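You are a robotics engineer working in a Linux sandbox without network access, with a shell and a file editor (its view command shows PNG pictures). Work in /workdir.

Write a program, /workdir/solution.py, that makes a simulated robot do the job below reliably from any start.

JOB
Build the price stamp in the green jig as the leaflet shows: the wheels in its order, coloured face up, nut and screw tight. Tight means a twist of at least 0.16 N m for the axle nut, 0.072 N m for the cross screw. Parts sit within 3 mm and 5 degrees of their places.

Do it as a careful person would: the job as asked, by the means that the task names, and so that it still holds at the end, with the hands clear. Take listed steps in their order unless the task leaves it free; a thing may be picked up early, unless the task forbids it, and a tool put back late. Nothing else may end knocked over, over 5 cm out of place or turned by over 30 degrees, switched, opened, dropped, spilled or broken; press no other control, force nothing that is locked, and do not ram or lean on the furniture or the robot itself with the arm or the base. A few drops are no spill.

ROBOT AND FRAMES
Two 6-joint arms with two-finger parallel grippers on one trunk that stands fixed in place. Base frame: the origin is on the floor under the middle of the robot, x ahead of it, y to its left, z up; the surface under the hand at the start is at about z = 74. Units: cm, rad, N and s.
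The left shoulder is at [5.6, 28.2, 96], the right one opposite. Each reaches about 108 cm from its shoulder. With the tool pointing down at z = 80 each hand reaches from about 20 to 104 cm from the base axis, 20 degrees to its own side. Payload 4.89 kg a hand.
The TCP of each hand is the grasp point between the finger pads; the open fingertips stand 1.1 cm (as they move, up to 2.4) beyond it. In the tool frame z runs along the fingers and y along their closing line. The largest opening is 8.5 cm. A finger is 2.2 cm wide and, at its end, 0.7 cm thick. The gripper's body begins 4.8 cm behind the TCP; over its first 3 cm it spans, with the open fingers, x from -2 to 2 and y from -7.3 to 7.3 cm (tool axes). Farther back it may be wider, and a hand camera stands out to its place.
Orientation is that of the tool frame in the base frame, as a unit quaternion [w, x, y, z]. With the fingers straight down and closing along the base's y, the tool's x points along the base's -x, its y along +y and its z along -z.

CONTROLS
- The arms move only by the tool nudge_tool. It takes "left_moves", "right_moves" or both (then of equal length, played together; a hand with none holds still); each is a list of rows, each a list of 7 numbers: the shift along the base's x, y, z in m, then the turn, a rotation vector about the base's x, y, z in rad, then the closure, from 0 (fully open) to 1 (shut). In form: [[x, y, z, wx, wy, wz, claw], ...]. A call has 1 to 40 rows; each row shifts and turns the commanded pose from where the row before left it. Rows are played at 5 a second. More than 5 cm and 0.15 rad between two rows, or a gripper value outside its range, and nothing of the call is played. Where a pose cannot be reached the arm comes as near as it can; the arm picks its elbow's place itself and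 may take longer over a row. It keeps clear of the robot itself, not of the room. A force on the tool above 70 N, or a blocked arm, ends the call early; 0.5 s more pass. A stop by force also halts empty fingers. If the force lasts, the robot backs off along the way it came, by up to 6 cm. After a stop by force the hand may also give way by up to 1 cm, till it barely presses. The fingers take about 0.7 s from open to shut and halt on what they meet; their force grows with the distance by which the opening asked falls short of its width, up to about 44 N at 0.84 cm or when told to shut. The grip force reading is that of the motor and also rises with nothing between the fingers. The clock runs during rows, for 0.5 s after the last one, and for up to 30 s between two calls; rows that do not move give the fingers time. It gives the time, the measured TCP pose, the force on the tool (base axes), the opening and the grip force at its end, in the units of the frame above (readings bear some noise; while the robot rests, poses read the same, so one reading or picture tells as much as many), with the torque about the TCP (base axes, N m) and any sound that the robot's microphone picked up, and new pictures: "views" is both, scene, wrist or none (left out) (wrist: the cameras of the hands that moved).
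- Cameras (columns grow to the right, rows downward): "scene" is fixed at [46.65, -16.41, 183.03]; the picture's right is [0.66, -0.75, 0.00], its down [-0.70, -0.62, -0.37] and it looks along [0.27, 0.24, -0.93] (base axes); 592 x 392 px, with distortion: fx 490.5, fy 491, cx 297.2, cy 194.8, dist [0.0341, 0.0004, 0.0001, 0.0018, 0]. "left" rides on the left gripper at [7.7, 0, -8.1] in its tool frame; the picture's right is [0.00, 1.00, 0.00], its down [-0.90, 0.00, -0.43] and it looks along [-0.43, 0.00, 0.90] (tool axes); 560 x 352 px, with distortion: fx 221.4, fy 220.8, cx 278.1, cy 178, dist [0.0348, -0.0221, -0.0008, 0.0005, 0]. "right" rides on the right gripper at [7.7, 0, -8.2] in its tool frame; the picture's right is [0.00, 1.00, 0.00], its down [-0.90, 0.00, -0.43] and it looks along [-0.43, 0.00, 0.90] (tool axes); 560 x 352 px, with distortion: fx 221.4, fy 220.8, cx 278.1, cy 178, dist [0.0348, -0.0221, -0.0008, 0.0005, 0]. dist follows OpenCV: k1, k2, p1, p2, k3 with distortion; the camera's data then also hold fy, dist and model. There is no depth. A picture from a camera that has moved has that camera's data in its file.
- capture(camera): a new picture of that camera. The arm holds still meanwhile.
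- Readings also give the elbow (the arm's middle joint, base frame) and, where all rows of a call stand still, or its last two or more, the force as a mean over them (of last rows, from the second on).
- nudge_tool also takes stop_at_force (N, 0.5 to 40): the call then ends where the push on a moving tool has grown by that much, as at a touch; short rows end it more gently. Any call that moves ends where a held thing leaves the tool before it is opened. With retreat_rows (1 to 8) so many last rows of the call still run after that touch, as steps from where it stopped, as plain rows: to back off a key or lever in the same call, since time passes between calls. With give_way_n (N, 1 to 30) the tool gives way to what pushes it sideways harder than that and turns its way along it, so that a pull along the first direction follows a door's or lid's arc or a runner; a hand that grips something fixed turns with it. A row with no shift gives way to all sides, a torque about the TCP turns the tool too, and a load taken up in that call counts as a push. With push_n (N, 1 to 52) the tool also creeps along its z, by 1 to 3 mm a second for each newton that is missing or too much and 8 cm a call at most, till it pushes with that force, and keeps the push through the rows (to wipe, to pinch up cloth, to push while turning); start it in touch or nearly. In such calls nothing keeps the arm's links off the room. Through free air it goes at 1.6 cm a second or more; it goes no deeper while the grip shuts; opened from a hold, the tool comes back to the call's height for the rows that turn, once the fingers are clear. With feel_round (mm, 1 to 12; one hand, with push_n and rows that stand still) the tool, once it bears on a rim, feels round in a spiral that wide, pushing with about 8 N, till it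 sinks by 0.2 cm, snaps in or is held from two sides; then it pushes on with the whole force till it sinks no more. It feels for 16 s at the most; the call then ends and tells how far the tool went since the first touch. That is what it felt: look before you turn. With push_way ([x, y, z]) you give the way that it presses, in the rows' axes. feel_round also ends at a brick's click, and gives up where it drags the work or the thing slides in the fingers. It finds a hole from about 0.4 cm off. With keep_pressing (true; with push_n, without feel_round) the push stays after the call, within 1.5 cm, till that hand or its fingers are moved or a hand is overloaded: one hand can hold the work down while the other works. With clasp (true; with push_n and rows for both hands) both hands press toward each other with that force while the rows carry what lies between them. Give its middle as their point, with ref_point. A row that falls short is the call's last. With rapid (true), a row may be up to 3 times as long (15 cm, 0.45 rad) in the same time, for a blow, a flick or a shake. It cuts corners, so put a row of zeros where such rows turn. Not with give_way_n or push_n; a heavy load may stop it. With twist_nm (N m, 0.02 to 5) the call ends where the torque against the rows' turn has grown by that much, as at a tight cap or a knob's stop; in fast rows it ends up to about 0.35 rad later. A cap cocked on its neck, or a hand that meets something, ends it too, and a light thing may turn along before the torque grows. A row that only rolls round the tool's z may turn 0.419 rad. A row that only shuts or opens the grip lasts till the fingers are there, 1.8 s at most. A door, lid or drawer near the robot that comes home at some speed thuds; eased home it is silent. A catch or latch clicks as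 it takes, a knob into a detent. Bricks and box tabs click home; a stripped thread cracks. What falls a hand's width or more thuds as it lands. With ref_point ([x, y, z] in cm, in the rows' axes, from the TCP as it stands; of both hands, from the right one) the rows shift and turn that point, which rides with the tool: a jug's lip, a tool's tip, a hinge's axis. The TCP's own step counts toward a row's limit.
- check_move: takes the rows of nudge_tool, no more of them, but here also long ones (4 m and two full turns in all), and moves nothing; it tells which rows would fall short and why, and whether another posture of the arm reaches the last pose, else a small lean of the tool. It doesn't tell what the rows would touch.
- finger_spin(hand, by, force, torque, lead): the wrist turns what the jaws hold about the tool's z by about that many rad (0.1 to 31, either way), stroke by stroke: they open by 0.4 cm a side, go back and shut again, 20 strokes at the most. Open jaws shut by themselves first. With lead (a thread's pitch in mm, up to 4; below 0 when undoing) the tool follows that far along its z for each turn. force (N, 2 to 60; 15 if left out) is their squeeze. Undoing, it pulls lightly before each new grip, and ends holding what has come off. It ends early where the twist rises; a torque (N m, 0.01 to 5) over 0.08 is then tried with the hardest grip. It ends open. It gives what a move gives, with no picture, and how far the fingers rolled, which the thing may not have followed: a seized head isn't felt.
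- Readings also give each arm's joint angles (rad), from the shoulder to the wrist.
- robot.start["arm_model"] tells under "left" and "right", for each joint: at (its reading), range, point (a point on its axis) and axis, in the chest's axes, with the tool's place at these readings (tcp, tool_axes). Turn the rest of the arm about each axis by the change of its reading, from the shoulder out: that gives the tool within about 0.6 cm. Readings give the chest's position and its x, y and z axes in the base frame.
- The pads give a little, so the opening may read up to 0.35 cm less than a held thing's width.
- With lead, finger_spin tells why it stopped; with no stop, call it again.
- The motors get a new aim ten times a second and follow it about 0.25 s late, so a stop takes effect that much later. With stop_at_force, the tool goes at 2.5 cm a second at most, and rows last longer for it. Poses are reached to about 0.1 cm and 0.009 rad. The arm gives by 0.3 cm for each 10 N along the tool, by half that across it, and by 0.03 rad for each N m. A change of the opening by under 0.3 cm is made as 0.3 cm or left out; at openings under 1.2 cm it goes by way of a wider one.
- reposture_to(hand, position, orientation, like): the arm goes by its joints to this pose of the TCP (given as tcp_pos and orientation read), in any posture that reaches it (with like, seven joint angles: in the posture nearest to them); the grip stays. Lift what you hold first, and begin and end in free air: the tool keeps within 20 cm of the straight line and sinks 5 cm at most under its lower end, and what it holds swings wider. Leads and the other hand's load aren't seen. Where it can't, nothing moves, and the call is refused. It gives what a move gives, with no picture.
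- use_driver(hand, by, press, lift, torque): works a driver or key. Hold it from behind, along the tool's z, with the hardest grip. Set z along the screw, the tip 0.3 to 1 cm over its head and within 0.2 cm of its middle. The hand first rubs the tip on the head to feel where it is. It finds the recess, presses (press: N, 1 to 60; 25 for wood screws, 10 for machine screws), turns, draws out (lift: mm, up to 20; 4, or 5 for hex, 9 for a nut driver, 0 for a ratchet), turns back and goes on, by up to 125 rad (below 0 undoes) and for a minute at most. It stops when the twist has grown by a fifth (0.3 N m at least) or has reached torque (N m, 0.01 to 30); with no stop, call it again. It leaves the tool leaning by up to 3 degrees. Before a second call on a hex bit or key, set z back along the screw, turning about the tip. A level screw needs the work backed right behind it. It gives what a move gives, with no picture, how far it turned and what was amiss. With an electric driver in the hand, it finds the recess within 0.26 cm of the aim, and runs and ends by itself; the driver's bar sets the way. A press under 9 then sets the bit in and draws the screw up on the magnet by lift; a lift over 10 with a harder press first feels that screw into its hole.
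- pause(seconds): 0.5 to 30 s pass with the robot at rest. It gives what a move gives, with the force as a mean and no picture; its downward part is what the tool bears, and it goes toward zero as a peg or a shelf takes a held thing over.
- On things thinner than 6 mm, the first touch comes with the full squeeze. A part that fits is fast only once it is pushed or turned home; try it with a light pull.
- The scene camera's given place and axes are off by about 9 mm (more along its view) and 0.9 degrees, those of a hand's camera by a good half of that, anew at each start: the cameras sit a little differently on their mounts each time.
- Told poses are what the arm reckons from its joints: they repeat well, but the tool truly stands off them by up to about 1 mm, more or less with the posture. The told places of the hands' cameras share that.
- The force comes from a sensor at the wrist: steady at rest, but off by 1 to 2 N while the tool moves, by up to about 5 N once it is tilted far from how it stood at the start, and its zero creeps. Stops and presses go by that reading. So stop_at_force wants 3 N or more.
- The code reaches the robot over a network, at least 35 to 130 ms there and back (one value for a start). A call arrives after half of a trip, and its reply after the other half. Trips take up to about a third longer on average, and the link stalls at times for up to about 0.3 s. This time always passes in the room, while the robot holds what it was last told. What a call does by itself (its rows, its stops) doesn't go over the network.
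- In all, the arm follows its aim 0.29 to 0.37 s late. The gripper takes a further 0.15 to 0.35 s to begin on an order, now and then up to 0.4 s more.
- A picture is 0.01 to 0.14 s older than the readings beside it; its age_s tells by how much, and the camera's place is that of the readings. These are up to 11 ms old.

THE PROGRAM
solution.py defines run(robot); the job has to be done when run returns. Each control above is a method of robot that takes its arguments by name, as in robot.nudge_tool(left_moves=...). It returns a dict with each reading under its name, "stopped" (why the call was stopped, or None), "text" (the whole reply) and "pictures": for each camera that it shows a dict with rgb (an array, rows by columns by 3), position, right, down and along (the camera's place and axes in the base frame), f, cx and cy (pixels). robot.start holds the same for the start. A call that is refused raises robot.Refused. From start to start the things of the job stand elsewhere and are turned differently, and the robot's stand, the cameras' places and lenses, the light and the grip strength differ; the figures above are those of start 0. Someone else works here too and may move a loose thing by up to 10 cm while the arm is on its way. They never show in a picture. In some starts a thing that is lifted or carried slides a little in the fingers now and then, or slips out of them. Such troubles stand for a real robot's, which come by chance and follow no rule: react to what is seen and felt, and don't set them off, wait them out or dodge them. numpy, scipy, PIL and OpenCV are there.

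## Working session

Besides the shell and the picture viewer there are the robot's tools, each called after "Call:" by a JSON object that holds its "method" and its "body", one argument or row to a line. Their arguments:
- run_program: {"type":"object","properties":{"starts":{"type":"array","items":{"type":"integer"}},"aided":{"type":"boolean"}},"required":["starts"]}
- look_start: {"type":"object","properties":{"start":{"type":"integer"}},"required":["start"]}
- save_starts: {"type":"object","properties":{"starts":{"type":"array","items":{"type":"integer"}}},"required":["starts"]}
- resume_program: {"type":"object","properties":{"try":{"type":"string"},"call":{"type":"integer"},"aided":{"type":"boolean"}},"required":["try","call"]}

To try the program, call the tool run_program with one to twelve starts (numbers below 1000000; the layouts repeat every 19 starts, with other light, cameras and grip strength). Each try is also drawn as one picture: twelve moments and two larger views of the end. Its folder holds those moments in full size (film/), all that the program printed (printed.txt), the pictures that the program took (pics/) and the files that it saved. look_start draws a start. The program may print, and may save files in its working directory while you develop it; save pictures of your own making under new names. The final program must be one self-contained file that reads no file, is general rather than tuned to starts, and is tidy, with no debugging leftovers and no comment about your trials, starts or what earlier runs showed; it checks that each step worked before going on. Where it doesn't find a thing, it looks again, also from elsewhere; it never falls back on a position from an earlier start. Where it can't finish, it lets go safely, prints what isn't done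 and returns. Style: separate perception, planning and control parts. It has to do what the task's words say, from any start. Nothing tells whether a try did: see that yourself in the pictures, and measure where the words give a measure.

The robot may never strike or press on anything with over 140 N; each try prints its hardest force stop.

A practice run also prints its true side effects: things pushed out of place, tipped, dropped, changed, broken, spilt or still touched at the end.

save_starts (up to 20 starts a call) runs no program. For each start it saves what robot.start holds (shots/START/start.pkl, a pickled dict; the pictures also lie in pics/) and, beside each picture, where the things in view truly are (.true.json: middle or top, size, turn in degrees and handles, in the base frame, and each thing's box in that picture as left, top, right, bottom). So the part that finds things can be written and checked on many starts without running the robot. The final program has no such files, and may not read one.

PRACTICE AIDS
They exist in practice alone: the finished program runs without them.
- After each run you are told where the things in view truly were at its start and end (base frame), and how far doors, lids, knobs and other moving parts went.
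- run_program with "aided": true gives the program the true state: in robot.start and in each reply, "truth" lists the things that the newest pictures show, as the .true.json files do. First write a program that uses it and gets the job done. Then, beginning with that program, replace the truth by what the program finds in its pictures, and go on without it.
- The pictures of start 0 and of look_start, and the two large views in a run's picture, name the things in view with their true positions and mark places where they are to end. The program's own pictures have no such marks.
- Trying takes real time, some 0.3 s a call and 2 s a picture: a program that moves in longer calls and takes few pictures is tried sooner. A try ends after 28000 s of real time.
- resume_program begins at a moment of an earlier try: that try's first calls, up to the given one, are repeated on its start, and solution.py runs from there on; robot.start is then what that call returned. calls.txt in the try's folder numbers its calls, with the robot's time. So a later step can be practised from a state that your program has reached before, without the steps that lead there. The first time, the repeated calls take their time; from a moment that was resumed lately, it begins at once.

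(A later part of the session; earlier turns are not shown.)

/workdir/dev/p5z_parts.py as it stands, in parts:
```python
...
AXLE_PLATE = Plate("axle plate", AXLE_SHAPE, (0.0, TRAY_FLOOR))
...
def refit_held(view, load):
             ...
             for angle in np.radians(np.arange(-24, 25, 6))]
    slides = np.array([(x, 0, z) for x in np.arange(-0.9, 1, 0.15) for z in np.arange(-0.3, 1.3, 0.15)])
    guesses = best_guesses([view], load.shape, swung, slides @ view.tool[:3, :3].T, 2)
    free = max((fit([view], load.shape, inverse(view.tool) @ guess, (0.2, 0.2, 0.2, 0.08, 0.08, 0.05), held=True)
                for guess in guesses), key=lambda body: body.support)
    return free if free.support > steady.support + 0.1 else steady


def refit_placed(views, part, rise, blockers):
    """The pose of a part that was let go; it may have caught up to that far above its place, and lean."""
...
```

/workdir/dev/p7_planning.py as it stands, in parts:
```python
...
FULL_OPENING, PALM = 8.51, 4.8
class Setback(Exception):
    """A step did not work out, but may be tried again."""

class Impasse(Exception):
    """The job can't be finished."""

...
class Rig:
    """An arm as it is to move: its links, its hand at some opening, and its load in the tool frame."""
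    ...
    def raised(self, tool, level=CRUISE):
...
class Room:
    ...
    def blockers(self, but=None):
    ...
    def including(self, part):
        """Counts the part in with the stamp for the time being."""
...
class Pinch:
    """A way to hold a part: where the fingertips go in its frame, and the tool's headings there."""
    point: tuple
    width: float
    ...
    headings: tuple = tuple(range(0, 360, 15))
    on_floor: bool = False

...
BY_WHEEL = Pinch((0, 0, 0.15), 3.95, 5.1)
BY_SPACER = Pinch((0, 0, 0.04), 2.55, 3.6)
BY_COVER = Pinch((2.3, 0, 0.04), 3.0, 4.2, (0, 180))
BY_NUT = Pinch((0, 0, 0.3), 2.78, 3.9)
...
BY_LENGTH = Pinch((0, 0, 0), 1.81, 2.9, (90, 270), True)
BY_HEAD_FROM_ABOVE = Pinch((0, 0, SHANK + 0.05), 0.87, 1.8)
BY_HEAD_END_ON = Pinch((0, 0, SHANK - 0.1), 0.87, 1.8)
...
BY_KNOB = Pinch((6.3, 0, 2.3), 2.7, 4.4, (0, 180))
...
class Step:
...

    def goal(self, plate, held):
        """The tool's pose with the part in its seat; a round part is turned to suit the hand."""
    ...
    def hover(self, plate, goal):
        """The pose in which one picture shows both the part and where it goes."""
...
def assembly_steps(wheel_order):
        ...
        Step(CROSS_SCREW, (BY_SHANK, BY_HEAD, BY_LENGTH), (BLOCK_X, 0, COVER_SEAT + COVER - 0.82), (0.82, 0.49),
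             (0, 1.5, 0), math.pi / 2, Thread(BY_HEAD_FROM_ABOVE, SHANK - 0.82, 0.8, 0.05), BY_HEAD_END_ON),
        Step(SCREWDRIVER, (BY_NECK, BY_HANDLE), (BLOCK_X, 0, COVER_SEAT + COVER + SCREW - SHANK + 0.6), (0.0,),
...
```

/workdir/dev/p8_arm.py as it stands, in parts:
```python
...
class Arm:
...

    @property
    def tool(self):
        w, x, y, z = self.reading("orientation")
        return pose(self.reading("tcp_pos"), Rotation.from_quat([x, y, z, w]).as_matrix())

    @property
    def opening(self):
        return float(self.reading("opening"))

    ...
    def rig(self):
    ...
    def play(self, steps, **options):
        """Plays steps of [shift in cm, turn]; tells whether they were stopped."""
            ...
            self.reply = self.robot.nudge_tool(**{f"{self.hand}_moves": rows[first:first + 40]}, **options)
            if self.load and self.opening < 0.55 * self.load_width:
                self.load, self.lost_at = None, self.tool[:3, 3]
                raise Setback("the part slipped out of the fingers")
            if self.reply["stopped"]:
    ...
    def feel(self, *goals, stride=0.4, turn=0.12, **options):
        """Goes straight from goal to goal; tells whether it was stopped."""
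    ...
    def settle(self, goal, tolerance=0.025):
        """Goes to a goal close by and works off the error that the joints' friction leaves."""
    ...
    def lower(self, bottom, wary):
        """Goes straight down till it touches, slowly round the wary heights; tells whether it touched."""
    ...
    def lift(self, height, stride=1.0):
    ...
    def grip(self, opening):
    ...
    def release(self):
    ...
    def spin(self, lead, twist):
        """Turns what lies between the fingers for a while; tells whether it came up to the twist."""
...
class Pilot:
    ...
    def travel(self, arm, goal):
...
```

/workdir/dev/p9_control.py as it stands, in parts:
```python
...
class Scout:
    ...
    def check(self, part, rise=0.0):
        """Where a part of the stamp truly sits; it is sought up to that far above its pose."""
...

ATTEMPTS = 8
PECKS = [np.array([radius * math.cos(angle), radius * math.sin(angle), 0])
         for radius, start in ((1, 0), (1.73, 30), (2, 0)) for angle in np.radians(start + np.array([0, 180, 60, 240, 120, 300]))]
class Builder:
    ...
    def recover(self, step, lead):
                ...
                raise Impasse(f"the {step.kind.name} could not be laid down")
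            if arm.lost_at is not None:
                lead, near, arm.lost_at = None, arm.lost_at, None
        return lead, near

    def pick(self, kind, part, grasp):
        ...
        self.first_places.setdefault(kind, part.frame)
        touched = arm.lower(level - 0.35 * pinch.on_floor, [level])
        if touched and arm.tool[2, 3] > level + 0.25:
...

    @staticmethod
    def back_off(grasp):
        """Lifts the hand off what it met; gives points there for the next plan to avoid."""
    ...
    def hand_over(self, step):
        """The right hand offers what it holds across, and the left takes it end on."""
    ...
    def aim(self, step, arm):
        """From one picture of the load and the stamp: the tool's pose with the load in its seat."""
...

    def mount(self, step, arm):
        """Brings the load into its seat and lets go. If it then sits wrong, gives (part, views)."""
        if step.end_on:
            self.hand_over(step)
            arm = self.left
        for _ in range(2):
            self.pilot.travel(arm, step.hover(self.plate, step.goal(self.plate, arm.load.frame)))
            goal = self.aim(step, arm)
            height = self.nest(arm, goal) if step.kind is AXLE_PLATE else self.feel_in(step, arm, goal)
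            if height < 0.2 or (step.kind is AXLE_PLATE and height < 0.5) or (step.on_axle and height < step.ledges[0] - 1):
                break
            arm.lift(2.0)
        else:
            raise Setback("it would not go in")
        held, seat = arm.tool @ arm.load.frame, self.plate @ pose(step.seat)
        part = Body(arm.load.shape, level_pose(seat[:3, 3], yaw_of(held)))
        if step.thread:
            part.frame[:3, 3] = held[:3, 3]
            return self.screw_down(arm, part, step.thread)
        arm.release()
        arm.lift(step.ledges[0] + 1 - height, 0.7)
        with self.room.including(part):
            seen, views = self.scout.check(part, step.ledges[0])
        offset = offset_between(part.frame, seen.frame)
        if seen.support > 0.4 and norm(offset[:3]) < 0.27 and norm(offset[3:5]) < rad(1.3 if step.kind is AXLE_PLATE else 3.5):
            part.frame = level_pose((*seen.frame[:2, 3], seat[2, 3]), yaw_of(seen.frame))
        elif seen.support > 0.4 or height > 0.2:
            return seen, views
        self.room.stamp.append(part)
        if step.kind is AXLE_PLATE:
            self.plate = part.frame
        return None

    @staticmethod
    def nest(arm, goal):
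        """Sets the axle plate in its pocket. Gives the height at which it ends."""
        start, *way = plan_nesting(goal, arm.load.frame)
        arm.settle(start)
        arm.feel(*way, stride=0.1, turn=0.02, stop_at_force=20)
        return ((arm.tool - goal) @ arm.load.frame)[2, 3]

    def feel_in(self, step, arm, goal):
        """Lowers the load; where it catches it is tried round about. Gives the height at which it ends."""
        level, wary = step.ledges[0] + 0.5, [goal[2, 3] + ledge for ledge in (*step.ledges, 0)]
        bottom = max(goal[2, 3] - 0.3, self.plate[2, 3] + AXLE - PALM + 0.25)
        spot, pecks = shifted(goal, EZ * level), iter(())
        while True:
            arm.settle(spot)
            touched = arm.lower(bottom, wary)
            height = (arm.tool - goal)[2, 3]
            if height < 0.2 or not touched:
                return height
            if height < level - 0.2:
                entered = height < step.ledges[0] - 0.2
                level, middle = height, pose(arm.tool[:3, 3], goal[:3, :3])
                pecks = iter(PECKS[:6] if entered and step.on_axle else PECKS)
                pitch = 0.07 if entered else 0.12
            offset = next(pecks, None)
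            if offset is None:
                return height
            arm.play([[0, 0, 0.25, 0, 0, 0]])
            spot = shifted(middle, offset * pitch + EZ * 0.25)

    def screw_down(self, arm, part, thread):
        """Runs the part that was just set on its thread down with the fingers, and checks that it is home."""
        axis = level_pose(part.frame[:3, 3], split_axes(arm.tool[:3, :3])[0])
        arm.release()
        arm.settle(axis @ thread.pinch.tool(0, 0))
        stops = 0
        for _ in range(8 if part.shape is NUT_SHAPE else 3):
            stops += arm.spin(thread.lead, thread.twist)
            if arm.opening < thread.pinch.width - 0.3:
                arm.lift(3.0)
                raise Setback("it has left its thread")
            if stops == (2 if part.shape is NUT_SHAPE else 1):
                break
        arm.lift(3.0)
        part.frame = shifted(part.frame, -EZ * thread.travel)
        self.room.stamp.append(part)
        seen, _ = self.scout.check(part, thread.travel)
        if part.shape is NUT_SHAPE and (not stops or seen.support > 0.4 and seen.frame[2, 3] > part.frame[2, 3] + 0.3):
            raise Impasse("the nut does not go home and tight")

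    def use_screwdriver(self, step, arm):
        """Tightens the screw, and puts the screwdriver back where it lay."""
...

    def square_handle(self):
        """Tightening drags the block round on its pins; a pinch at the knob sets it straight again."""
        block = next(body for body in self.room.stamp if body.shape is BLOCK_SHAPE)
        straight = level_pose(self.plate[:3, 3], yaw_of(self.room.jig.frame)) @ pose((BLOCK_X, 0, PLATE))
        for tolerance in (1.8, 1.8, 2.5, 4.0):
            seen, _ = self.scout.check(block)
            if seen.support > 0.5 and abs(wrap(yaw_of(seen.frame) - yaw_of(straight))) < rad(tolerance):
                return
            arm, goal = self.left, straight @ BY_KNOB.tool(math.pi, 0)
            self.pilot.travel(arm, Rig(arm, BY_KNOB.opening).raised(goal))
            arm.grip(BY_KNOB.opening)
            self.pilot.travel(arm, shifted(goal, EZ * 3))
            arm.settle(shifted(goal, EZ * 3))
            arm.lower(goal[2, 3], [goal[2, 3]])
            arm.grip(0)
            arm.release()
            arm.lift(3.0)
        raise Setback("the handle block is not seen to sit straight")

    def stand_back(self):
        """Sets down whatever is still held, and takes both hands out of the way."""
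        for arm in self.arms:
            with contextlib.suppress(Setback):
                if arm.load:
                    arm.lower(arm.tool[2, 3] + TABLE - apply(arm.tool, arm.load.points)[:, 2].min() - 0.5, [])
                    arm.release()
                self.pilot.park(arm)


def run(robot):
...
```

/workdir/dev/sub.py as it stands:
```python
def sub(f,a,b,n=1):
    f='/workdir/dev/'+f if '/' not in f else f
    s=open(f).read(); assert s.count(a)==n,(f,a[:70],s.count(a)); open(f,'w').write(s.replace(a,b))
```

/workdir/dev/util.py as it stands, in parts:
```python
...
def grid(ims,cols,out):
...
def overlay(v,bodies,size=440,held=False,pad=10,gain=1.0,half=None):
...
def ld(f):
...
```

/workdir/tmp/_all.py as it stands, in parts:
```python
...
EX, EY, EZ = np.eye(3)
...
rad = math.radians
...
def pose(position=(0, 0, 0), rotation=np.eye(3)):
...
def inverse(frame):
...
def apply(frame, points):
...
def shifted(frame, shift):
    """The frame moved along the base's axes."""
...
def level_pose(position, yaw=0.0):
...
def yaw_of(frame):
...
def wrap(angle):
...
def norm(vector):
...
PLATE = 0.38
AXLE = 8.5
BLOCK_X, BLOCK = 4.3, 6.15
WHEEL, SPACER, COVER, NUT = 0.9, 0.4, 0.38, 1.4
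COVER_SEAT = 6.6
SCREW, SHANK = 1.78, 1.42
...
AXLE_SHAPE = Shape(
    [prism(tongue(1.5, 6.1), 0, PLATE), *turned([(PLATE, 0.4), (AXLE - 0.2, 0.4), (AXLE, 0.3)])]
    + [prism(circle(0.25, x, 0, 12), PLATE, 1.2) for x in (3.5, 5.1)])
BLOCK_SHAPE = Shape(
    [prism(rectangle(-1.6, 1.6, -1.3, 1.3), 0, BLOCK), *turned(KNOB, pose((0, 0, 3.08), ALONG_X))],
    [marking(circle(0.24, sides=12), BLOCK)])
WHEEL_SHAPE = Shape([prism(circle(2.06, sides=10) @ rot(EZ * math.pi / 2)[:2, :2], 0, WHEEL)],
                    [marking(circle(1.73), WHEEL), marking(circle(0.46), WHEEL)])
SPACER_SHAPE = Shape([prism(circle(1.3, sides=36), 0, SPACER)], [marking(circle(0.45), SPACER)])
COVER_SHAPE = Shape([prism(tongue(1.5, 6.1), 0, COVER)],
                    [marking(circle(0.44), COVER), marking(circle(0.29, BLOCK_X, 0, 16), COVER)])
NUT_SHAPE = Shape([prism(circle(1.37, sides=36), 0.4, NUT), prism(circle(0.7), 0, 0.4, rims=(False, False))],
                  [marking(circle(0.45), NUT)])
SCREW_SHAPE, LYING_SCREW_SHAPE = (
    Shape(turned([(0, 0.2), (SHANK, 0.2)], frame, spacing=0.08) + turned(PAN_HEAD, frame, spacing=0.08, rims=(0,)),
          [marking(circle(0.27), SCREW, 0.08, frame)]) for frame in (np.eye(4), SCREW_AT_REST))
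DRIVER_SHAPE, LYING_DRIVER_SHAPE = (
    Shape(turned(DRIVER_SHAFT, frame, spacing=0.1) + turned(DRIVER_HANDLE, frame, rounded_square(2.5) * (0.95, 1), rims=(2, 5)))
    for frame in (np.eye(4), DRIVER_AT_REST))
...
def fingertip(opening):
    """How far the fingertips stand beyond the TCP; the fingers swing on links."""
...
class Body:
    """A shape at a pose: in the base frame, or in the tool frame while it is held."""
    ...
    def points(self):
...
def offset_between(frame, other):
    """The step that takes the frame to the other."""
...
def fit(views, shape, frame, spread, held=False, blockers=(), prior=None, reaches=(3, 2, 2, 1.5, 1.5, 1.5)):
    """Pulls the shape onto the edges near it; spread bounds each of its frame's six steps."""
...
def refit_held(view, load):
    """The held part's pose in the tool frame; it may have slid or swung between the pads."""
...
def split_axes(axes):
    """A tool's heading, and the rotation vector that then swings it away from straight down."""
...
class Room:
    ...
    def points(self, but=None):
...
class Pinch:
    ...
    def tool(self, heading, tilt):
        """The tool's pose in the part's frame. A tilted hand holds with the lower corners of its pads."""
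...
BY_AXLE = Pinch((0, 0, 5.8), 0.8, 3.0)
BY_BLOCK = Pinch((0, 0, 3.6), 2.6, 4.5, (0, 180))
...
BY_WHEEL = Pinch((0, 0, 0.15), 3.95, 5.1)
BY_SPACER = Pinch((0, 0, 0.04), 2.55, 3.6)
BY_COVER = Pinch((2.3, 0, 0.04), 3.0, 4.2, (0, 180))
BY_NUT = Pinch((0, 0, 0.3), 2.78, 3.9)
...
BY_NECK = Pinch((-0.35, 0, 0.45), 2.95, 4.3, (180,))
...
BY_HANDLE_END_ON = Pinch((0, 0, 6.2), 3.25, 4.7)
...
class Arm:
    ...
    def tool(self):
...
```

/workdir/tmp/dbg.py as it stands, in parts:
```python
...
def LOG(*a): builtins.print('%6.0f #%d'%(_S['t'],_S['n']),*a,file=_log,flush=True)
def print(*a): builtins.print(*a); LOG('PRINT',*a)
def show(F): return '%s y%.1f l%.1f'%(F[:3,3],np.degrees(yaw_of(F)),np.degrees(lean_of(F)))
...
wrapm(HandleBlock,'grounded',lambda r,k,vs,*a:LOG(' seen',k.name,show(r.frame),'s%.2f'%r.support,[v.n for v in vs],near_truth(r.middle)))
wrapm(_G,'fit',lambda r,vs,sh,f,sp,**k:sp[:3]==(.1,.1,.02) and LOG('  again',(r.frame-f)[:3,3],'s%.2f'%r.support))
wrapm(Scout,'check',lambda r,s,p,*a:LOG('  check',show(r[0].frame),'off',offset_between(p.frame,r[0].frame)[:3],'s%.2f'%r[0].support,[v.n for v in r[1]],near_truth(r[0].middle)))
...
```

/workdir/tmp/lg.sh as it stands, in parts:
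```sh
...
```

View /workdir/tmp/a.png

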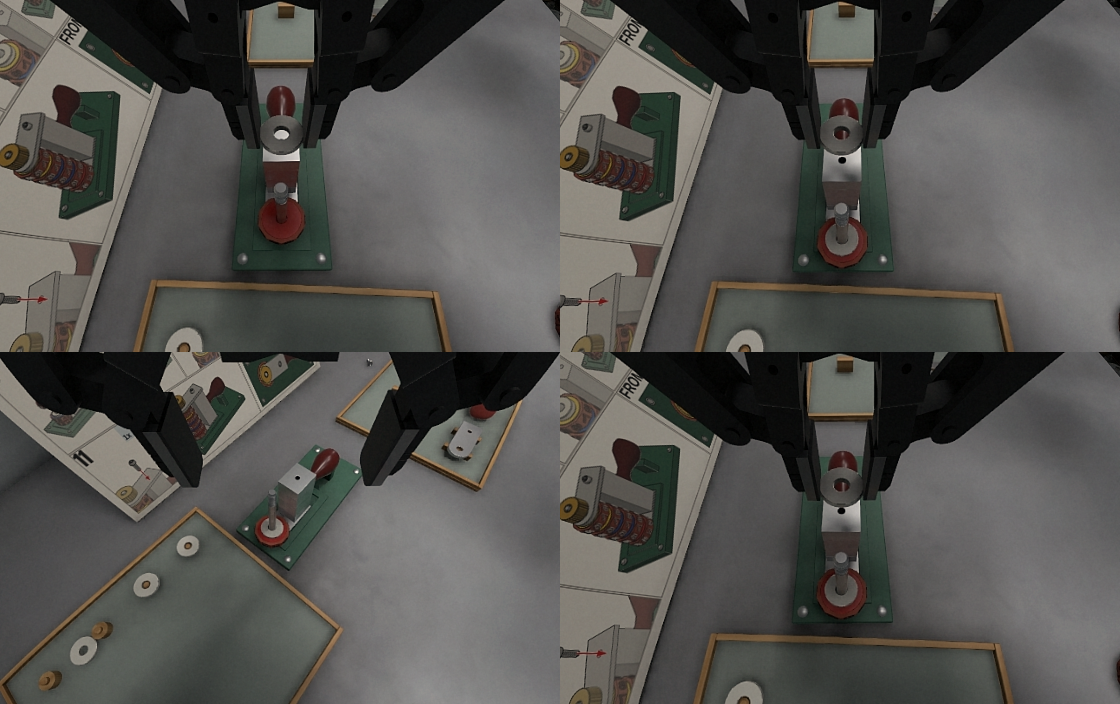

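```bash
cd /workdir; cat > tmp/st.py <<'EOF'
import re,sys,glob
for f in sorted(glob.glob('/workdir/runs/%s*/log.txt'%sys.argv[1])):
    L=open(f).read().split('\n'); step=None; out=[]
    for i,l in enumerate(L):
        m=re.search(r'STEP (.*?) *(aside)?$',l)
        if m: step=m.group(1)
        if step==sys.argv[2] and 'shut' in l and 'PRINT' not in l and 'STOP' not in l:
            m=re.search(r'lower (\w+) \[.*? +([\d.]+) *\] over last (\S+)',L[i-2])
            if m: out.append('%s%s/%s:%s'%(m.group(1)[0],m.group(2),m.group(3),l.split()[3][0]+l.split()[4]))
    print(f.split('/')[-2],' '.join(out))
EOF
python3 tmp/st.py 02 spacer; python3 tmp/st.py 02 "cover plate"; for s in 39 42; do W=150 tmp/lg.sh 028_start$s | grep -B4 -A7 "trying again"; echo; done
```

```text
020_start0 
021_start0 
021_start12 
021_start2 
022_start2 
023_start2 
024_start2 
025_start2 
026_start2 
027_start2 
028_start39 f77.76/0.04:l2.59 f77.74/0.02:l2.59 f77.72/0.00:l2.56 f76.44/0.02:l2.59 f77.74/0.02:l2.56
028_start41 f77.75/0.03:l2.6 f77.66/-0.06:l2.6 f77.74/0.02:l2.6 f77.7/-0.02:l2.6
028_start42 f77.72/0.00:l2.59 f77.71/-0.01:l2.57 f77.65/-0.07:l2.59 f77.72/0.00:l2.57 f76.42/0.00:l2.57
028_start43 f77.8/0.08:l0.0 f77.72/0.00:l2.6 f77.76/0.04:l2.6 f76.95/0.03:l2.52 f76.43/0.01:l2.52 f76.39/-0.03:l2.52
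028_start44 f77.74/0.02:l2.59 f77.79/0.07:l2.59 f77.67/-0.05:l2.59 f77.74/0.02:l2.56
028_start45 f77.68/-0.04:l2.6 f77.78/0.06:l2.6 f77.73/0.01:l2.6 f77.8/0.08:l2.56
020_start0 
021_start0 
021_start12 
021_start2 
022_start2 
023_start2 
024_start2 
025_start2 
026_start2 
027_start2 
028_start39 f77.65/-0.03:l3.01
028_start41 f77.72/0.04:r2.99
028_start42 f77.65/-0.03:r3.0
028_start43 
028_start44 f77.74/0.06:r2.99
028_start45 f77.7/0.02:r3.0
428 seen spacer [81.36 38.41 75.3 ] y26.2 s0.83 [426, 428] T[81.4, 38.4, 75.5] y-90.0 l0
428 grasp left [81.36 38.41 77.72] h11 t0 w 2.55 direct leeway 1.20 532 0.2s
436 shut left 2.56 gf 39.0
439 held 439 [-0.65 0.03 0.73] [-0.77 -6.56 -0.04] s0.83
439 PRINT spacer: it has shifted in the fingers; trying again
439 lay at [57.74 7.72 77.21] h-75 t7 0.3s
442 lower touch [57.76 7.75 76.54] over last -0.67 op 2.53
450 seen spacer [57.69 7.99 74. ] y-39.2 s0.81 [448, 450] T[57.7, 8.0, 74.2] y-177.0 l0
450 grasp left [57.69 7.99 76.42] h-24 t0 w 2.55 direct leeway 7.23 0 0.5s
458 shut left 2.59 gf 38.8
461 held 461 [0.03 0.07 0. ] [-0.18 0.56 0.06] s0.73
461 goal [74.82 13.51 81.31] h-90 t1 seat [74.9 13.51 78.85] y-105.3

204 grasp left [60.02 31.74 76.4 ] h-10 t0 w 3.95 direct leeway 0.43 1281 0.4s
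215 shut left 4.13 gf 31.1
217 STOP nudge_tool stopped in row 9 (left hand): the held thing left the tool; the commanded pose is now the measured one
217 TEXT heard: thud
217 PRINT blue wheel: the part slipped out of the fingers; trying again
223 leads blue wheel 2 [([65.0, 24.0], 0.7), ([96.0, 40.0], 0.65)] 1s
227 seen blue wheel [64.77 23.85 74.5 ] y-7.3 s0.57 [225, 227] T[64.6, 23.9, 75.2] y-116.0 l8
227 grasp left [64.77 23.85 76.9 ] h-7 t0 w 3.95 direct leeway 0.56 511 0.4s
238 shut left 3.92 gf 31.6
241 held 241 [ 0.1 0.04 -0.36] [ 0.12 6.45 -0.25] s0.77
241 PRINT blue wheel: it has shifted in the fingers; trying again
241 lay at [57.68 2.62 76.01] h-60 t6 0.5s
244 lower touch [57.71 2.6 76.45] over last 0.44 op 3.92
252 seen blue wheel [57.8 2.56 74. ] y-62.0 s0.88 [250, 252] T[57.8, 2.6, 74.4] y-169.0 l0
252 grasp left [57.8 2.56 76.4 ] h-32 t0 w 3.95 direct leeway 1.44 1 0.4s
263 shut left 4.05 gf 31.7
266 held 266 [0.02 0.04 0.01] [-0.05 0.01 -0.21] s0.75
266 goal [74.83 8.45 79.1 ] h-90 t0 seat [74.87 8.52 76.66] y-119.7
--
406 seen spacer [81.41 21.77 75.3 ] y10.6 s0.87 [404, 406] T[81.4, 21.8, 75.5] y-90.0 l0
406 grasp left [81.41 21.77 77.72] h-19 t0 w 2.55 direct leeway 0.93 518 0.4s
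417 shut left 2.57 gf 32.1
420 held 420 [-0.31 0.07 0.41] [-1.47 -3.63 -0.18] s0.88
420 PRINT spacer: it has shifted in the fingers; trying again
420 lay at [57.81 2.66 76.86] h-90 t4 0.5s
423 lower touch [57.84 2.7 76.55] over last -0.31 op 2.57
431 seen spacer [57.72 2.81 74. ] y-35.1 s0.83 [429, 431] T[57.7, 2.8, 74.2] y-163.0 l0
431 grasp left [57.72 2.81 76.42] h-20 t0 w 2.55 direct leeway 1.21 8 0.4s
439 shut left 2.57 gf 31.8
442 held 442 [-0.01 0.03 0. ] [ 0. 0.75 -0. ] s0.85
442 goal [74.85 8.52 82.63] h-90 t1 seat [74.87 8.5 80.16] y-104.8
```

```bash
cd /workdir; sed -n 40,80p dev/util.py; cat > tmp/t40.py <<'EOF'
exec(open('/workdir/dev/util.py').read())
ims=[]
for run,n in (('028_start39',439),('028_start42',420),('028_start43',226),('028_start42',442)):
    f='/workdir/runs/%s/w%04d.pkl'%(run,n); v=ld(f); d=pickle.load(open(f,'rb'))
    load=Body(SPACER_SHAPE,d['load'])
    t=min((t for t in d['truth'] if t['name']=='spacer'),key=lambda t:norm(np.array(t['centre'])-v.tool[:3,3]))
    print(run,n,'expected',(v.tool@load.frame@pose((0,0,.2)))[:3,3],'true',t['centre'],t['tilt'])
    st=fit([v], load.shape, load.frame, (0.2, 0.2, 0.01, 0.01, 0.01, 0.03), held=True); r=refit_held(v,load)
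    print(st.support,r.support,(v.tool@st.frame@pose((0,0,.2)))[:3,3],(v.tool@r.frame@pose((0,0,.2)))[:3,3])
    ims+=[overlay(v,[st],330,True,half=35,gain=1.5),overlay(v,[r],330,True,half=35,gain=1.5)]
grid(ims,4,'/workdir/tmp/a.png')
EOF
export OMP_NUM_THREADS=1 OPENBLAS_NUM_THREADS=1; python3 tmp/t40.py
```

```text
def show(F): return '%s yaw %.2f lean %.2f'%(F[:3,3],np.degrees(yaw_of(F)),np.degrees(lean_of(F)))
def ld(f):
    d=pickle.load(open(f,'rb')); v=View.__new__(View); m=Mount.__new__(Mount); m.true=d['true']; m.told=d['told']
    v.rgb=d['rgb'].astype(np.float32); v.mount=m; v.size=np.array(v.rgb.shape[1::-1]); v.cache={}
    for k in ('tool','opening','focal','centre','dist'): setattr(v,k,d[k])
    v.brightness=float(np.median(v.rgb[:v.size[1]*2//3:4,::4])); v.load=d.get('load'); v.truth=d.get('truth')
    return v
def run_views(folder,tag='',ms=None):
    s=pickle.load(open(folder+'/start.pkl','rb'))
    ms=ms or {h:Mount(qpose(s,h),s['pictures'][h]) for h in ('left','right')}
    out=[]
    for f in sorted(glob.glob(folder+'/v[0-9]*_%s*.pkl'%tag)):
        d=pickle.load(open(f,'rb')); h=d['hand']; L=d['last']
        v=View(d,ms[h],L[h+'_tcp_pos'],L[h+'_opening']); v.hand=h; v.truth=d.get('truth') or []; v.tag=os.path.basename(f)[5:-4]; v.file=f; out.append(v)
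    return out,ms,s
def folder_of(S): return glob.glob('/workdir/runs/01[45]_start%d'%S)[0]
def truth_of(S):
    seen={}
    for f in sorted(glob.glob(f'/workdir/shots/{S}/pics/*.true.json')):
        for t in json.load(open(f))['things']: seen[(t['name'],tuple(t['centre']))]=t
    return list(seen.values())
def calibrated(S):
    vs,ms,s=run_views(folder_of(S)); c=pickle.load(open('/workdir/tmp/cal.pkl','rb'))[S]
    for h in ms: ms[h].true=c[h][0]
    return vs,c['left'][1],s
028_start39 439 expected [74.763 10.428 84.3  ] true [74.7, 10.4, 84.3] 0
0.7331553101539612 0.8559655547142029 [74.825 10.377 84.297] [74.784  9.8   83.563]
028_start42 420 expected [74.79   5.516 84.35 ] true [74.8, 5.6, 84.3] 1
0.7681159377098083 0.7681159377098083 [74.825  5.496 84.347] [74.825  5.496 84.347]
028_start43 226 expected [69.754  5.532 84.25 ] true [69.8, 5.5, 84.3] 0
0.8086427450180054 0.8086427450180054 [69.757  5.467 84.248] [69.757  5.467 84.248]
028_start42 442 expected [74.77   5.603 84.29 ] true [74.7, 5.6, 84.3] 0
0.8470296263694763 0.8470296263694763 [74.803  5.588 84.286] [74.803  5.588 84.286]
```

View /workdir/tmp/a.png

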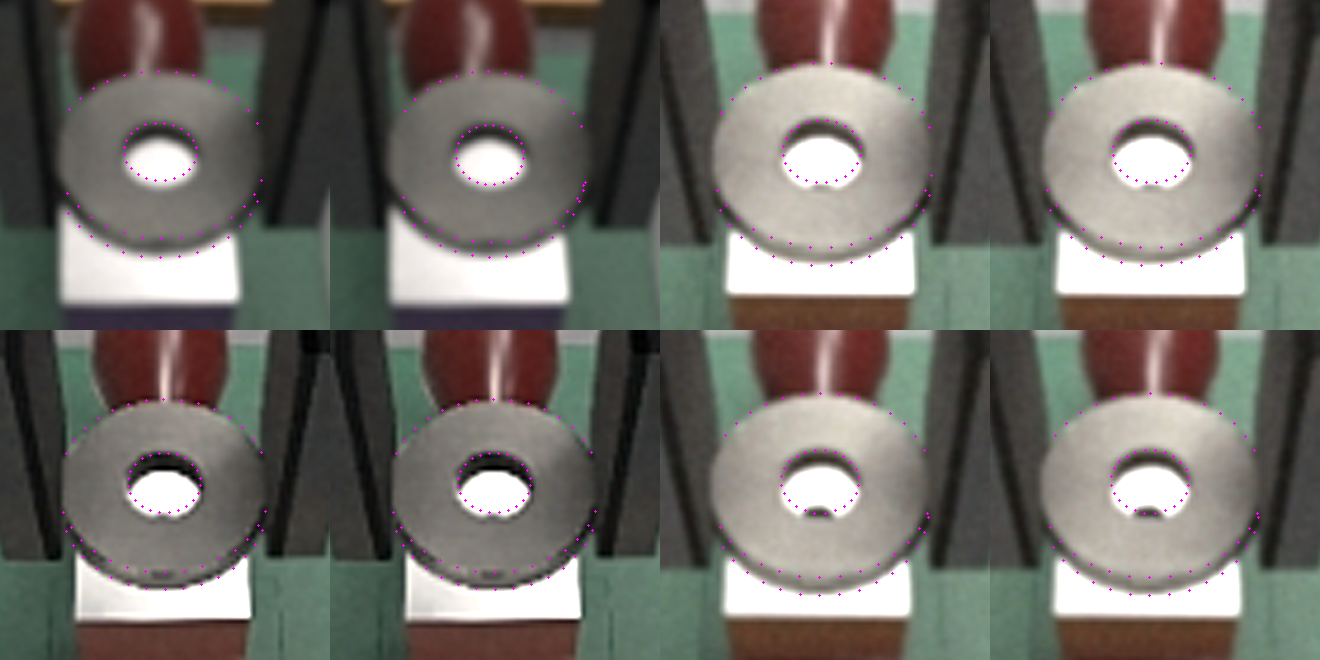

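```bash
cd /workdir; cat > tmp/p.py <<'EOF'
exec(open('/workdir/dev/sub.py').read())
# held refit stays between the pads
sub('p5z_parts.py','''    slides = np.array([(x, 0, z) for x in np.arange(-0.9, 1, 0.15) for z in np.arange(-0.3, 1.3, 0.15)])
''','''    slides = np.array([(x, 0, z) for x in np.arange(-0.9, 1, 0.15) for z in np.arange(-0.3, 1.3, 0.15)])
''')
sub('p5z_parts.py','''    return free if free.support > steady.support + 0.1 else steady
''','''    between_pads = np.percentile(free.points[:, 2], 30) < fingertip(view.opening) - 0.05 or load.shape is AXLE_SHAPE
    return free if between_pads and free.support > steady.support + 0.1 else steady
''')
EOF
python3 - <<'EOF'
exec(open('/workdir/dev/util.py').read())
for k,p,sh in (('axle',BY_AXLE,AXLE_SHAPE),('block',BY_BLOCK,BLOCK_SHAPE),('wheel',BY_WHEEL,WHEEL_SHAPE),('spacer',BY_SPACER,SPACER_SHAPE),('cover',BY_COVER,COVER_SHAPE),('nut',BY_NUT,NUT_SHAPE),('neck',BY_NECK,LYING_DRIVER_SHAPE),('end',BY_HANDLE_END_ON,DRIVER_SHAPE)):
    b=Body(sh,inverse(p.tool(rad(p.headings[0]),0))); pts=b.points; near=pts[(abs(pts[:,0])<1.1)]
    print(k,fingertip(p.width)-near[:,2].min(), fingertip(p.width)-pts[:,2].max())
EOF
```

```text
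axle 2.7 -5.8
block 2.55 -3.6000000000000005
wheel 0.75 -0.1499999999999999
spacer 0.3599999999999999 -0.040000000000000036
cover 0.33999999999999986 -0.040000000000000036
nut 1.1 -0.19999999999999973
neck 2.1298534694001106 -0.6444009263009254
end 3.141250000000001 -6.200000000000001
```

```bash
cd /workdir; cat > tmp/p.py <<'EOF'
exec(open('/workdir/dev/sub.py').read())
sub('p5z_parts.py','''0.01, 0.01, 0.01, 0.03), held=True)
''','''0.01, 0.01, 0.01, 0.03), held=True)
    if steady.support > 0.7:
        return steady
''')
sub('p5z_parts.py','''    return free if free.support > steady.support + 0.1 else steady
''','''    between_pads = free.points[:, 2].min() < fingertip(view.opening) - 0.1
    return free if between_pads and free.support > steady.support + 0.1 else steady
''')
sub('p7_planning.py','''class Impasse(Exception):''','''class Slip(Setback):
    """The load has left the fingers."""


class Impasse(Exception):''')
sub('p7_planning.py','''    """A way to hold a part: where the fingertips go in its frame, and the tool's headings there."""''',
'''    """A way to hold a part: where the fingertips go in its frame, and the tool's headings there.
    At a thin part they sink on past that point, unless the floor stops them."""''')
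sub('p7_planning.py','''    on_floor: bool = False''','''    sink: float = 0.0''')
sub('p7_planning.py','''BY_SPACER = Pinch((0, 0, 0.04), 2.55, 3.6)
BY_COVER = Pinch((2.3, 0, 0.04), 3.0, 4.2, (0, 180))''','''BY_SPACER = Pinch((0, 0, 0.04), 2.55, 3.6, sink=0.35)
BY_COVER = Pinch((2.3, 0, 0.04), 3.0, 4.2, (0, 180), 0.15)''')
sub('p7_planning.py',''', True)\n''',''', 0.35)\n''',3)
sub('p7_planning.py','''BY_HEAD_FROM_ABOVE = Pinch((0, 0, SHANK + 0.05), 0.87, 1.8)''','''BY_HEAD_FROM_ABOVE = Pinch((0, 0, 0.94), 0.87, 1.8)''')
sub('p7_planning.py','''SHANK - 0.82, 0.8, 0.05)''','''SHANK - 0.82, 0.01, 0.05)''')
sub('p8_arm.py','''self.opening < 0.55 * self.load_width:''','''self.opening < 0.8 * self.load_width - 0.1:''')
sub('p8_arm.py','''raise Setback("the part slipped out''','''raise Slip("it slipped out''')
sub('p9_control.py','ATTEMPTS = 8','ATTEMPTS = 12')
sub('p9_control.py','level - 0.35 * pinch.on_floor','level - pinch.sink')
sub('p9_control.py','''            if arm.lost_at is not None:
                lead, near''','''            if arm.lost_at is not None:
                arm.release()
                lead, near''')
s=open('/workdir/dev/p9_control.py').read()
a=s.index('    def mount(self, step, arm):'); b=s.index('    @staticmethod\n    def nest')
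s=s[:a]+'''    def mount(self, step, arm):
        """Brings the load into its seat and lets go. If it then sits wrong, gives (part, views)."""
        if step.end_on:
            self.hand_over(step)
            arm = self.left
        part, felt_home = self.insert(step, arm)
        arm.release()
        if step.thread:
            return self.screw_down(arm, part, step.thread)
        arm.feel(arm.rig.raised(arm.tool, self.plate[2, 3] + AXLE + 1), stride=0.7)
        with self.room.including(part):
            seen, views = self.scout.check(part, step.ledges[0])
        offset = offset_between(part.frame, seen.frame)
        if seen.support > 0.4 and norm(offset[:3]) < 0.27 and norm(offset[3:5]) < rad(1.3 if step.kind is AXLE_PLATE else 3.5):
            part.frame = level_pose((*seen.frame[:2, 3], part.frame[2, 3]), yaw_of(seen.frame))
        elif seen.support > 0.4:
            return seen, views
        elif not felt_home:
            arm.lost_at = part.middle
            raise Setback("it is not in its seat")
        self.room.stamp.append(part)
        if step.kind is AXLE_PLATE:
            self.plate = part.frame
        return None

    def insert(self, step, arm):
        """Takes the load as far in as it goes. Gives the part as it is to sit, and whether it was felt to."""
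        for _ in range(2):
            self.pilot.travel(arm, step.hover(self.plate, step.goal(self.plate, arm.load.frame)))
            goal, load = self.aim(step, arm), arm.load
            try:
                height = self.nest(arm, goal) if step.kind is AXLE_PLATE else self.feel_in(step, arm, goal)
            except Slip:
                arm.lost_at, height = None, math.inf
            held, seat = arm.tool @ load.frame, apply(self.plate, step.seat)
            if not arm.load or height < step.let_go_under:
                place = (*held[:2, 3], seat[2]) if step.thread else seat
                return Body(load.shape, level_pose(place, yaw_of(held))), height < 0.2
            arm.lift(2.0)
        raise Setback("it would not go in")

'''+s[b:]
a=s.index('    def feel_in('); b=s.index('    def use_screwdriver')
s=s[:a]+'''    def feel_in(self, step, arm, goal):
        """Lowers the load; where it catches it is tried round about. Gives the height at which it ends."""
        overhang = max(0.0, fingertip(arm.opening) - arm.load.points[:, 2].max())
        level, wary = step.ledges[0] + 0.5, [goal[2, 3] + ledge for ledge in (*step.ledges, overhang)]
        bottom = max(goal[2, 3] - 0.3, self.plate[2, 3] + AXLE - PALM + 0.25)
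        spot, pecks = shifted(goal, EZ * level), iter(())
        while True:
            arm.settle(spot)
            touched = arm.lower(bottom, wary)
            height = (arm.tool - goal)[2, 3]
            if height < overhang + 0.2 or not touched:
                return height - overhang
            if height < level - 0.2:
                entered = height < step.ledges[0] - 0.2
                level, middle = height, pose(arm.tool[:3, 3], goal[:3, :3])
                pecks = iter(PECKS[:6] if entered and step.on_axle else PECKS)
                pitch = 0.07 if entered else 0.12
            offset = next(pecks, None)
            if offset is None:
                return height
            arm.play([[0, 0, 0.25, 0, 0, 0]])
            spot = shifted(middle, offset * pitch + EZ * 0.25)

    def screw_down(self, arm, part, thread):
        """Runs the part that was just set on its thread down with the fingers. The nut ends tight by that."""
        is_nut = part.shape is NUT_SHAPE
        arm.settle(level_pose(part.frame[:3, 3], split_axes(arm.tool[:3, :3])[0]) @ thread.pinch.tool(0, 0))
        spins, stops = 0, 0
        while spins < (8 if is_nut else 3) and stops < (2 if is_nut else 1):
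            stops += arm.spin(thread.lead, thread.twist)
            if arm.opening < thread.pinch.width - 0.3:
                break
            spins += 1
        arm.release()
        arm.lift(3.0)
        if not spins:
            arm.lost_at = part.middle
            raise Setback("it is not on its thread")
        part.frame = shifted(part.frame, -EZ * thread.travel)
        self.room.stamp.append(part)
        if is_nut:
            seen, _ = self.scout.check(part, thread.travel)
            if not stops or seen.support > 0.4 and seen.frame[2, 3] > part.frame[2, 3] + 0.3:
                raise Impasse("the nut does not go home and tight")

'''+s[b:]
a=s.index('    def square_handle('); b=s.index('    def stand_back')
s=s[:a]+'''    def square_handle(self):
        """Tightening drags the block round on its pins; a pinch at the knob evens it out with the cover."""
        stamp = {body.shape: body for body in self.room.stamp}
        for tries_left in reversed(range(4)):
            block, views = self.scout.check(stamp[BLOCK_SHAPE])
            cover = refit_placed(views, stamp[COVER_SHAPE], 0.0, self.room.blockers(stamp[COVER_SHAPE]))
            if min(block.support, cover.support) < 0.45:
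                raise Setback("the stamp is not seen to stand in its place")
            skews = np.array([wrap(yaw_of(body.frame) - yaw_of(self.room.jig.frame)) for body in (block, cover)])
            if abs(skews.mean()) < rad(0.9) or not tries_left:
                break
            turn = -skews.mean() - math.copysign(rad(1.0), skews.mean())
            self.pinch_knob(level_pose((*block.frame[:2, 3], stamp[BLOCK_SHAPE].frame[2, 3]), yaw_of(block.frame) + turn))
        if abs(skews).max() > rad(4.5):
            raise Setback("the handle block stays askew")

    def pinch_knob(self, block):
        """Shuts the fingers where the knob of a block at that pose would be."""
        arm, goal = self.left, block @ BY_KNOB.tool(math.pi, 0)
        self.pilot.travel(arm, Rig(arm, BY_KNOB.opening).raised(goal))
        arm.grip(BY_KNOB.opening)
        self.pilot.travel(arm, shifted(goal, EZ * 3))
        arm.settle(shifted(goal, EZ * 3))
        if not arm.lower(goal[2, 3], [goal[2, 3]]):
            arm.grip(0)
            arm.release()
        arm.lift(3.0)

'''+s[b:]
open('/workdir/dev/p9_control.py','w').write(s)
sub('p7_planning.py','''    def goal(self, plate, held):''','''    @property
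    def let_go_under(self):
        """The height over its seat from which the part finds its own way down."""
        if self.kind is AXLE_PLATE:
            return 0.5
        return max(0.2, self.ledges[0] - 1) if self.on_axle else 0.2

    def goal(self, plate, held):''')
sub('/workdir/tmp/dbg.py','''wrapm(_G,'fit',lambda r,vs,sh,f,sp,**k:sp[:3]==(.1,.1,.02) and LOG('  again',(r.frame-f)[:3,3],'s%.2f'%r.support))''',
'''wrapm(_G,'fit',lambda r,vs,sh,f,sp,**k:sp[:3]==(.1,.1,.02) and LOG('  again',(r.frame-f)[:3,3],'s%.2f'%r.support) or sp[:3]==(.3,.3,.01) and LOG('  stamp',(r.frame-f)[:3,3],'s%.2f'%r.support))
wrapm(_G,'refit_placed',lambda r,vs,p,rise,b:p.shape is COVER_SHAPE and not rise and LOG('  cover',show(r.frame),'s%.2f'%r.support,near_truth(r.middle)))''')
EOF
python3 tmp/p.py; dev/mk.sh tmp/dbg.py; cat > tmp/t41.py <<'EOF'
exec(open('/workdir/dev/util.py').read())
for run,pairs in (('028_start39',[(858,860),(877,879),(895,897)]),('028_start42',[(815,817),(834,836)]),('028_start44',[(735,737),(754,756)]),('028_start45',[(708,710),(725,727)])):
  for p in pairs:
    vs=[ld('/workdir/runs/%s/w%04d.pkl'%(run,n)) for n in p]; T={t['name']:t for t in vs[0].truth}
    c=T['axle nut']['centre']; P=level_pose((c[0],c[1],74.97),rad(-90))
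    blk=Body(BLOCK_SHAPE,P@pose((BLOCK_X,0,PLATE))); nut=Body(NUT_SHAPE,P@pose((0,0,COVER_SEAT+COVER))); cov=Body(COVER_SHAPE,P@pose((0,0,COVER_SEAT))); sc=Body(SCREW_SHAPE,P@pose((BLOCK_X,0,COVER_SEAT+COVER-SHANK)))
    r=refit_placed(vs,cov,0,[blk,nut,sc]); s=refit_placed(vs,sc,0.6,[blk,nut,cov]);  n=refit_placed(vs,nut,0.6,[blk,sc,cov])
    print(run,show(r.frame),'%.2f'%r.support,T['cover plate']['yaw'],'| screw',(s.frame-sc.frame)[:3,3],'%.2f'%s.support,'| nut',(n.frame-nut.frame)[:3,3],'%.2f'%n.support)
EOF
export OMP_NUM_THREADS=1 OPENBLAS_NUM_THREADS=1; python3 tmp/t41.py
```

```text
028_start39 [74.8   13.508 81.562] yaw -89.00 lean 0.55 0.63 -89.0 | screw [-0.02   0.015 -0.135] 0.67 | nut [0.01  0.004 0.011] 0.79
028_start39 [74.701 13.576 81.555] yaw -87.26 lean 0.82 0.62 -88.0 | screw [0.043 0.075 0.023] 0.65 | nut [-0.073  0.072  0.039] 0.70
028_start39 [74.734 13.584 81.541] yaw -86.08 lean 0.52 0.68 -86.0 | screw [ 0.224  0.252 -0.064] 0.60 | nut [-0.066  0.093  0.065] 0.63
028_start42 [74.771  8.635 81.597] yaw -89.85 lean 0.67 0.82 -90.0 | screw [ 0.042  0.042 -0.223] 0.71 | nut [-0.029  0.13   0.009] 0.88
028_start42 [74.733  8.487 81.632] yaw -87.39 lean 1.18 0.69 -88.0 | screw [ 0.035 -0.026 -0.168] 0.75 | nut [ 0.024 -0.02   0.022] 0.85
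028_start44 [64.844  3.464 81.605] yaw -89.61 lean 0.88 0.75 -90.0 | screw [-0.022 -0.057 -0.16 ] 0.75 | nut [-0.001 -0.002  0.052] 0.90
028_start44 [64.793  3.532 81.544] yaw -87.23 lean 0.65 0.82 -87.0 | screw [0.096 0.056 0.027] 0.85 | nut [0.018 0.053 0.064] 0.93
028_start45 [74.783  3.545 81.581] yaw -88.46 lean 1.43 0.75 -89.0 | screw [ 0.202  0.153 -0.055] 0.79 | nut [-0.009  0.073 -0.011] 0.86
028_start45 [74.776  3.589 81.56 ] yaw -86.42 lean 0.30 0.80 -86.0 | screw [0.177 0.197 0.046] 0.76 | nut [-0.004  0.094  0.064] 0.85
```

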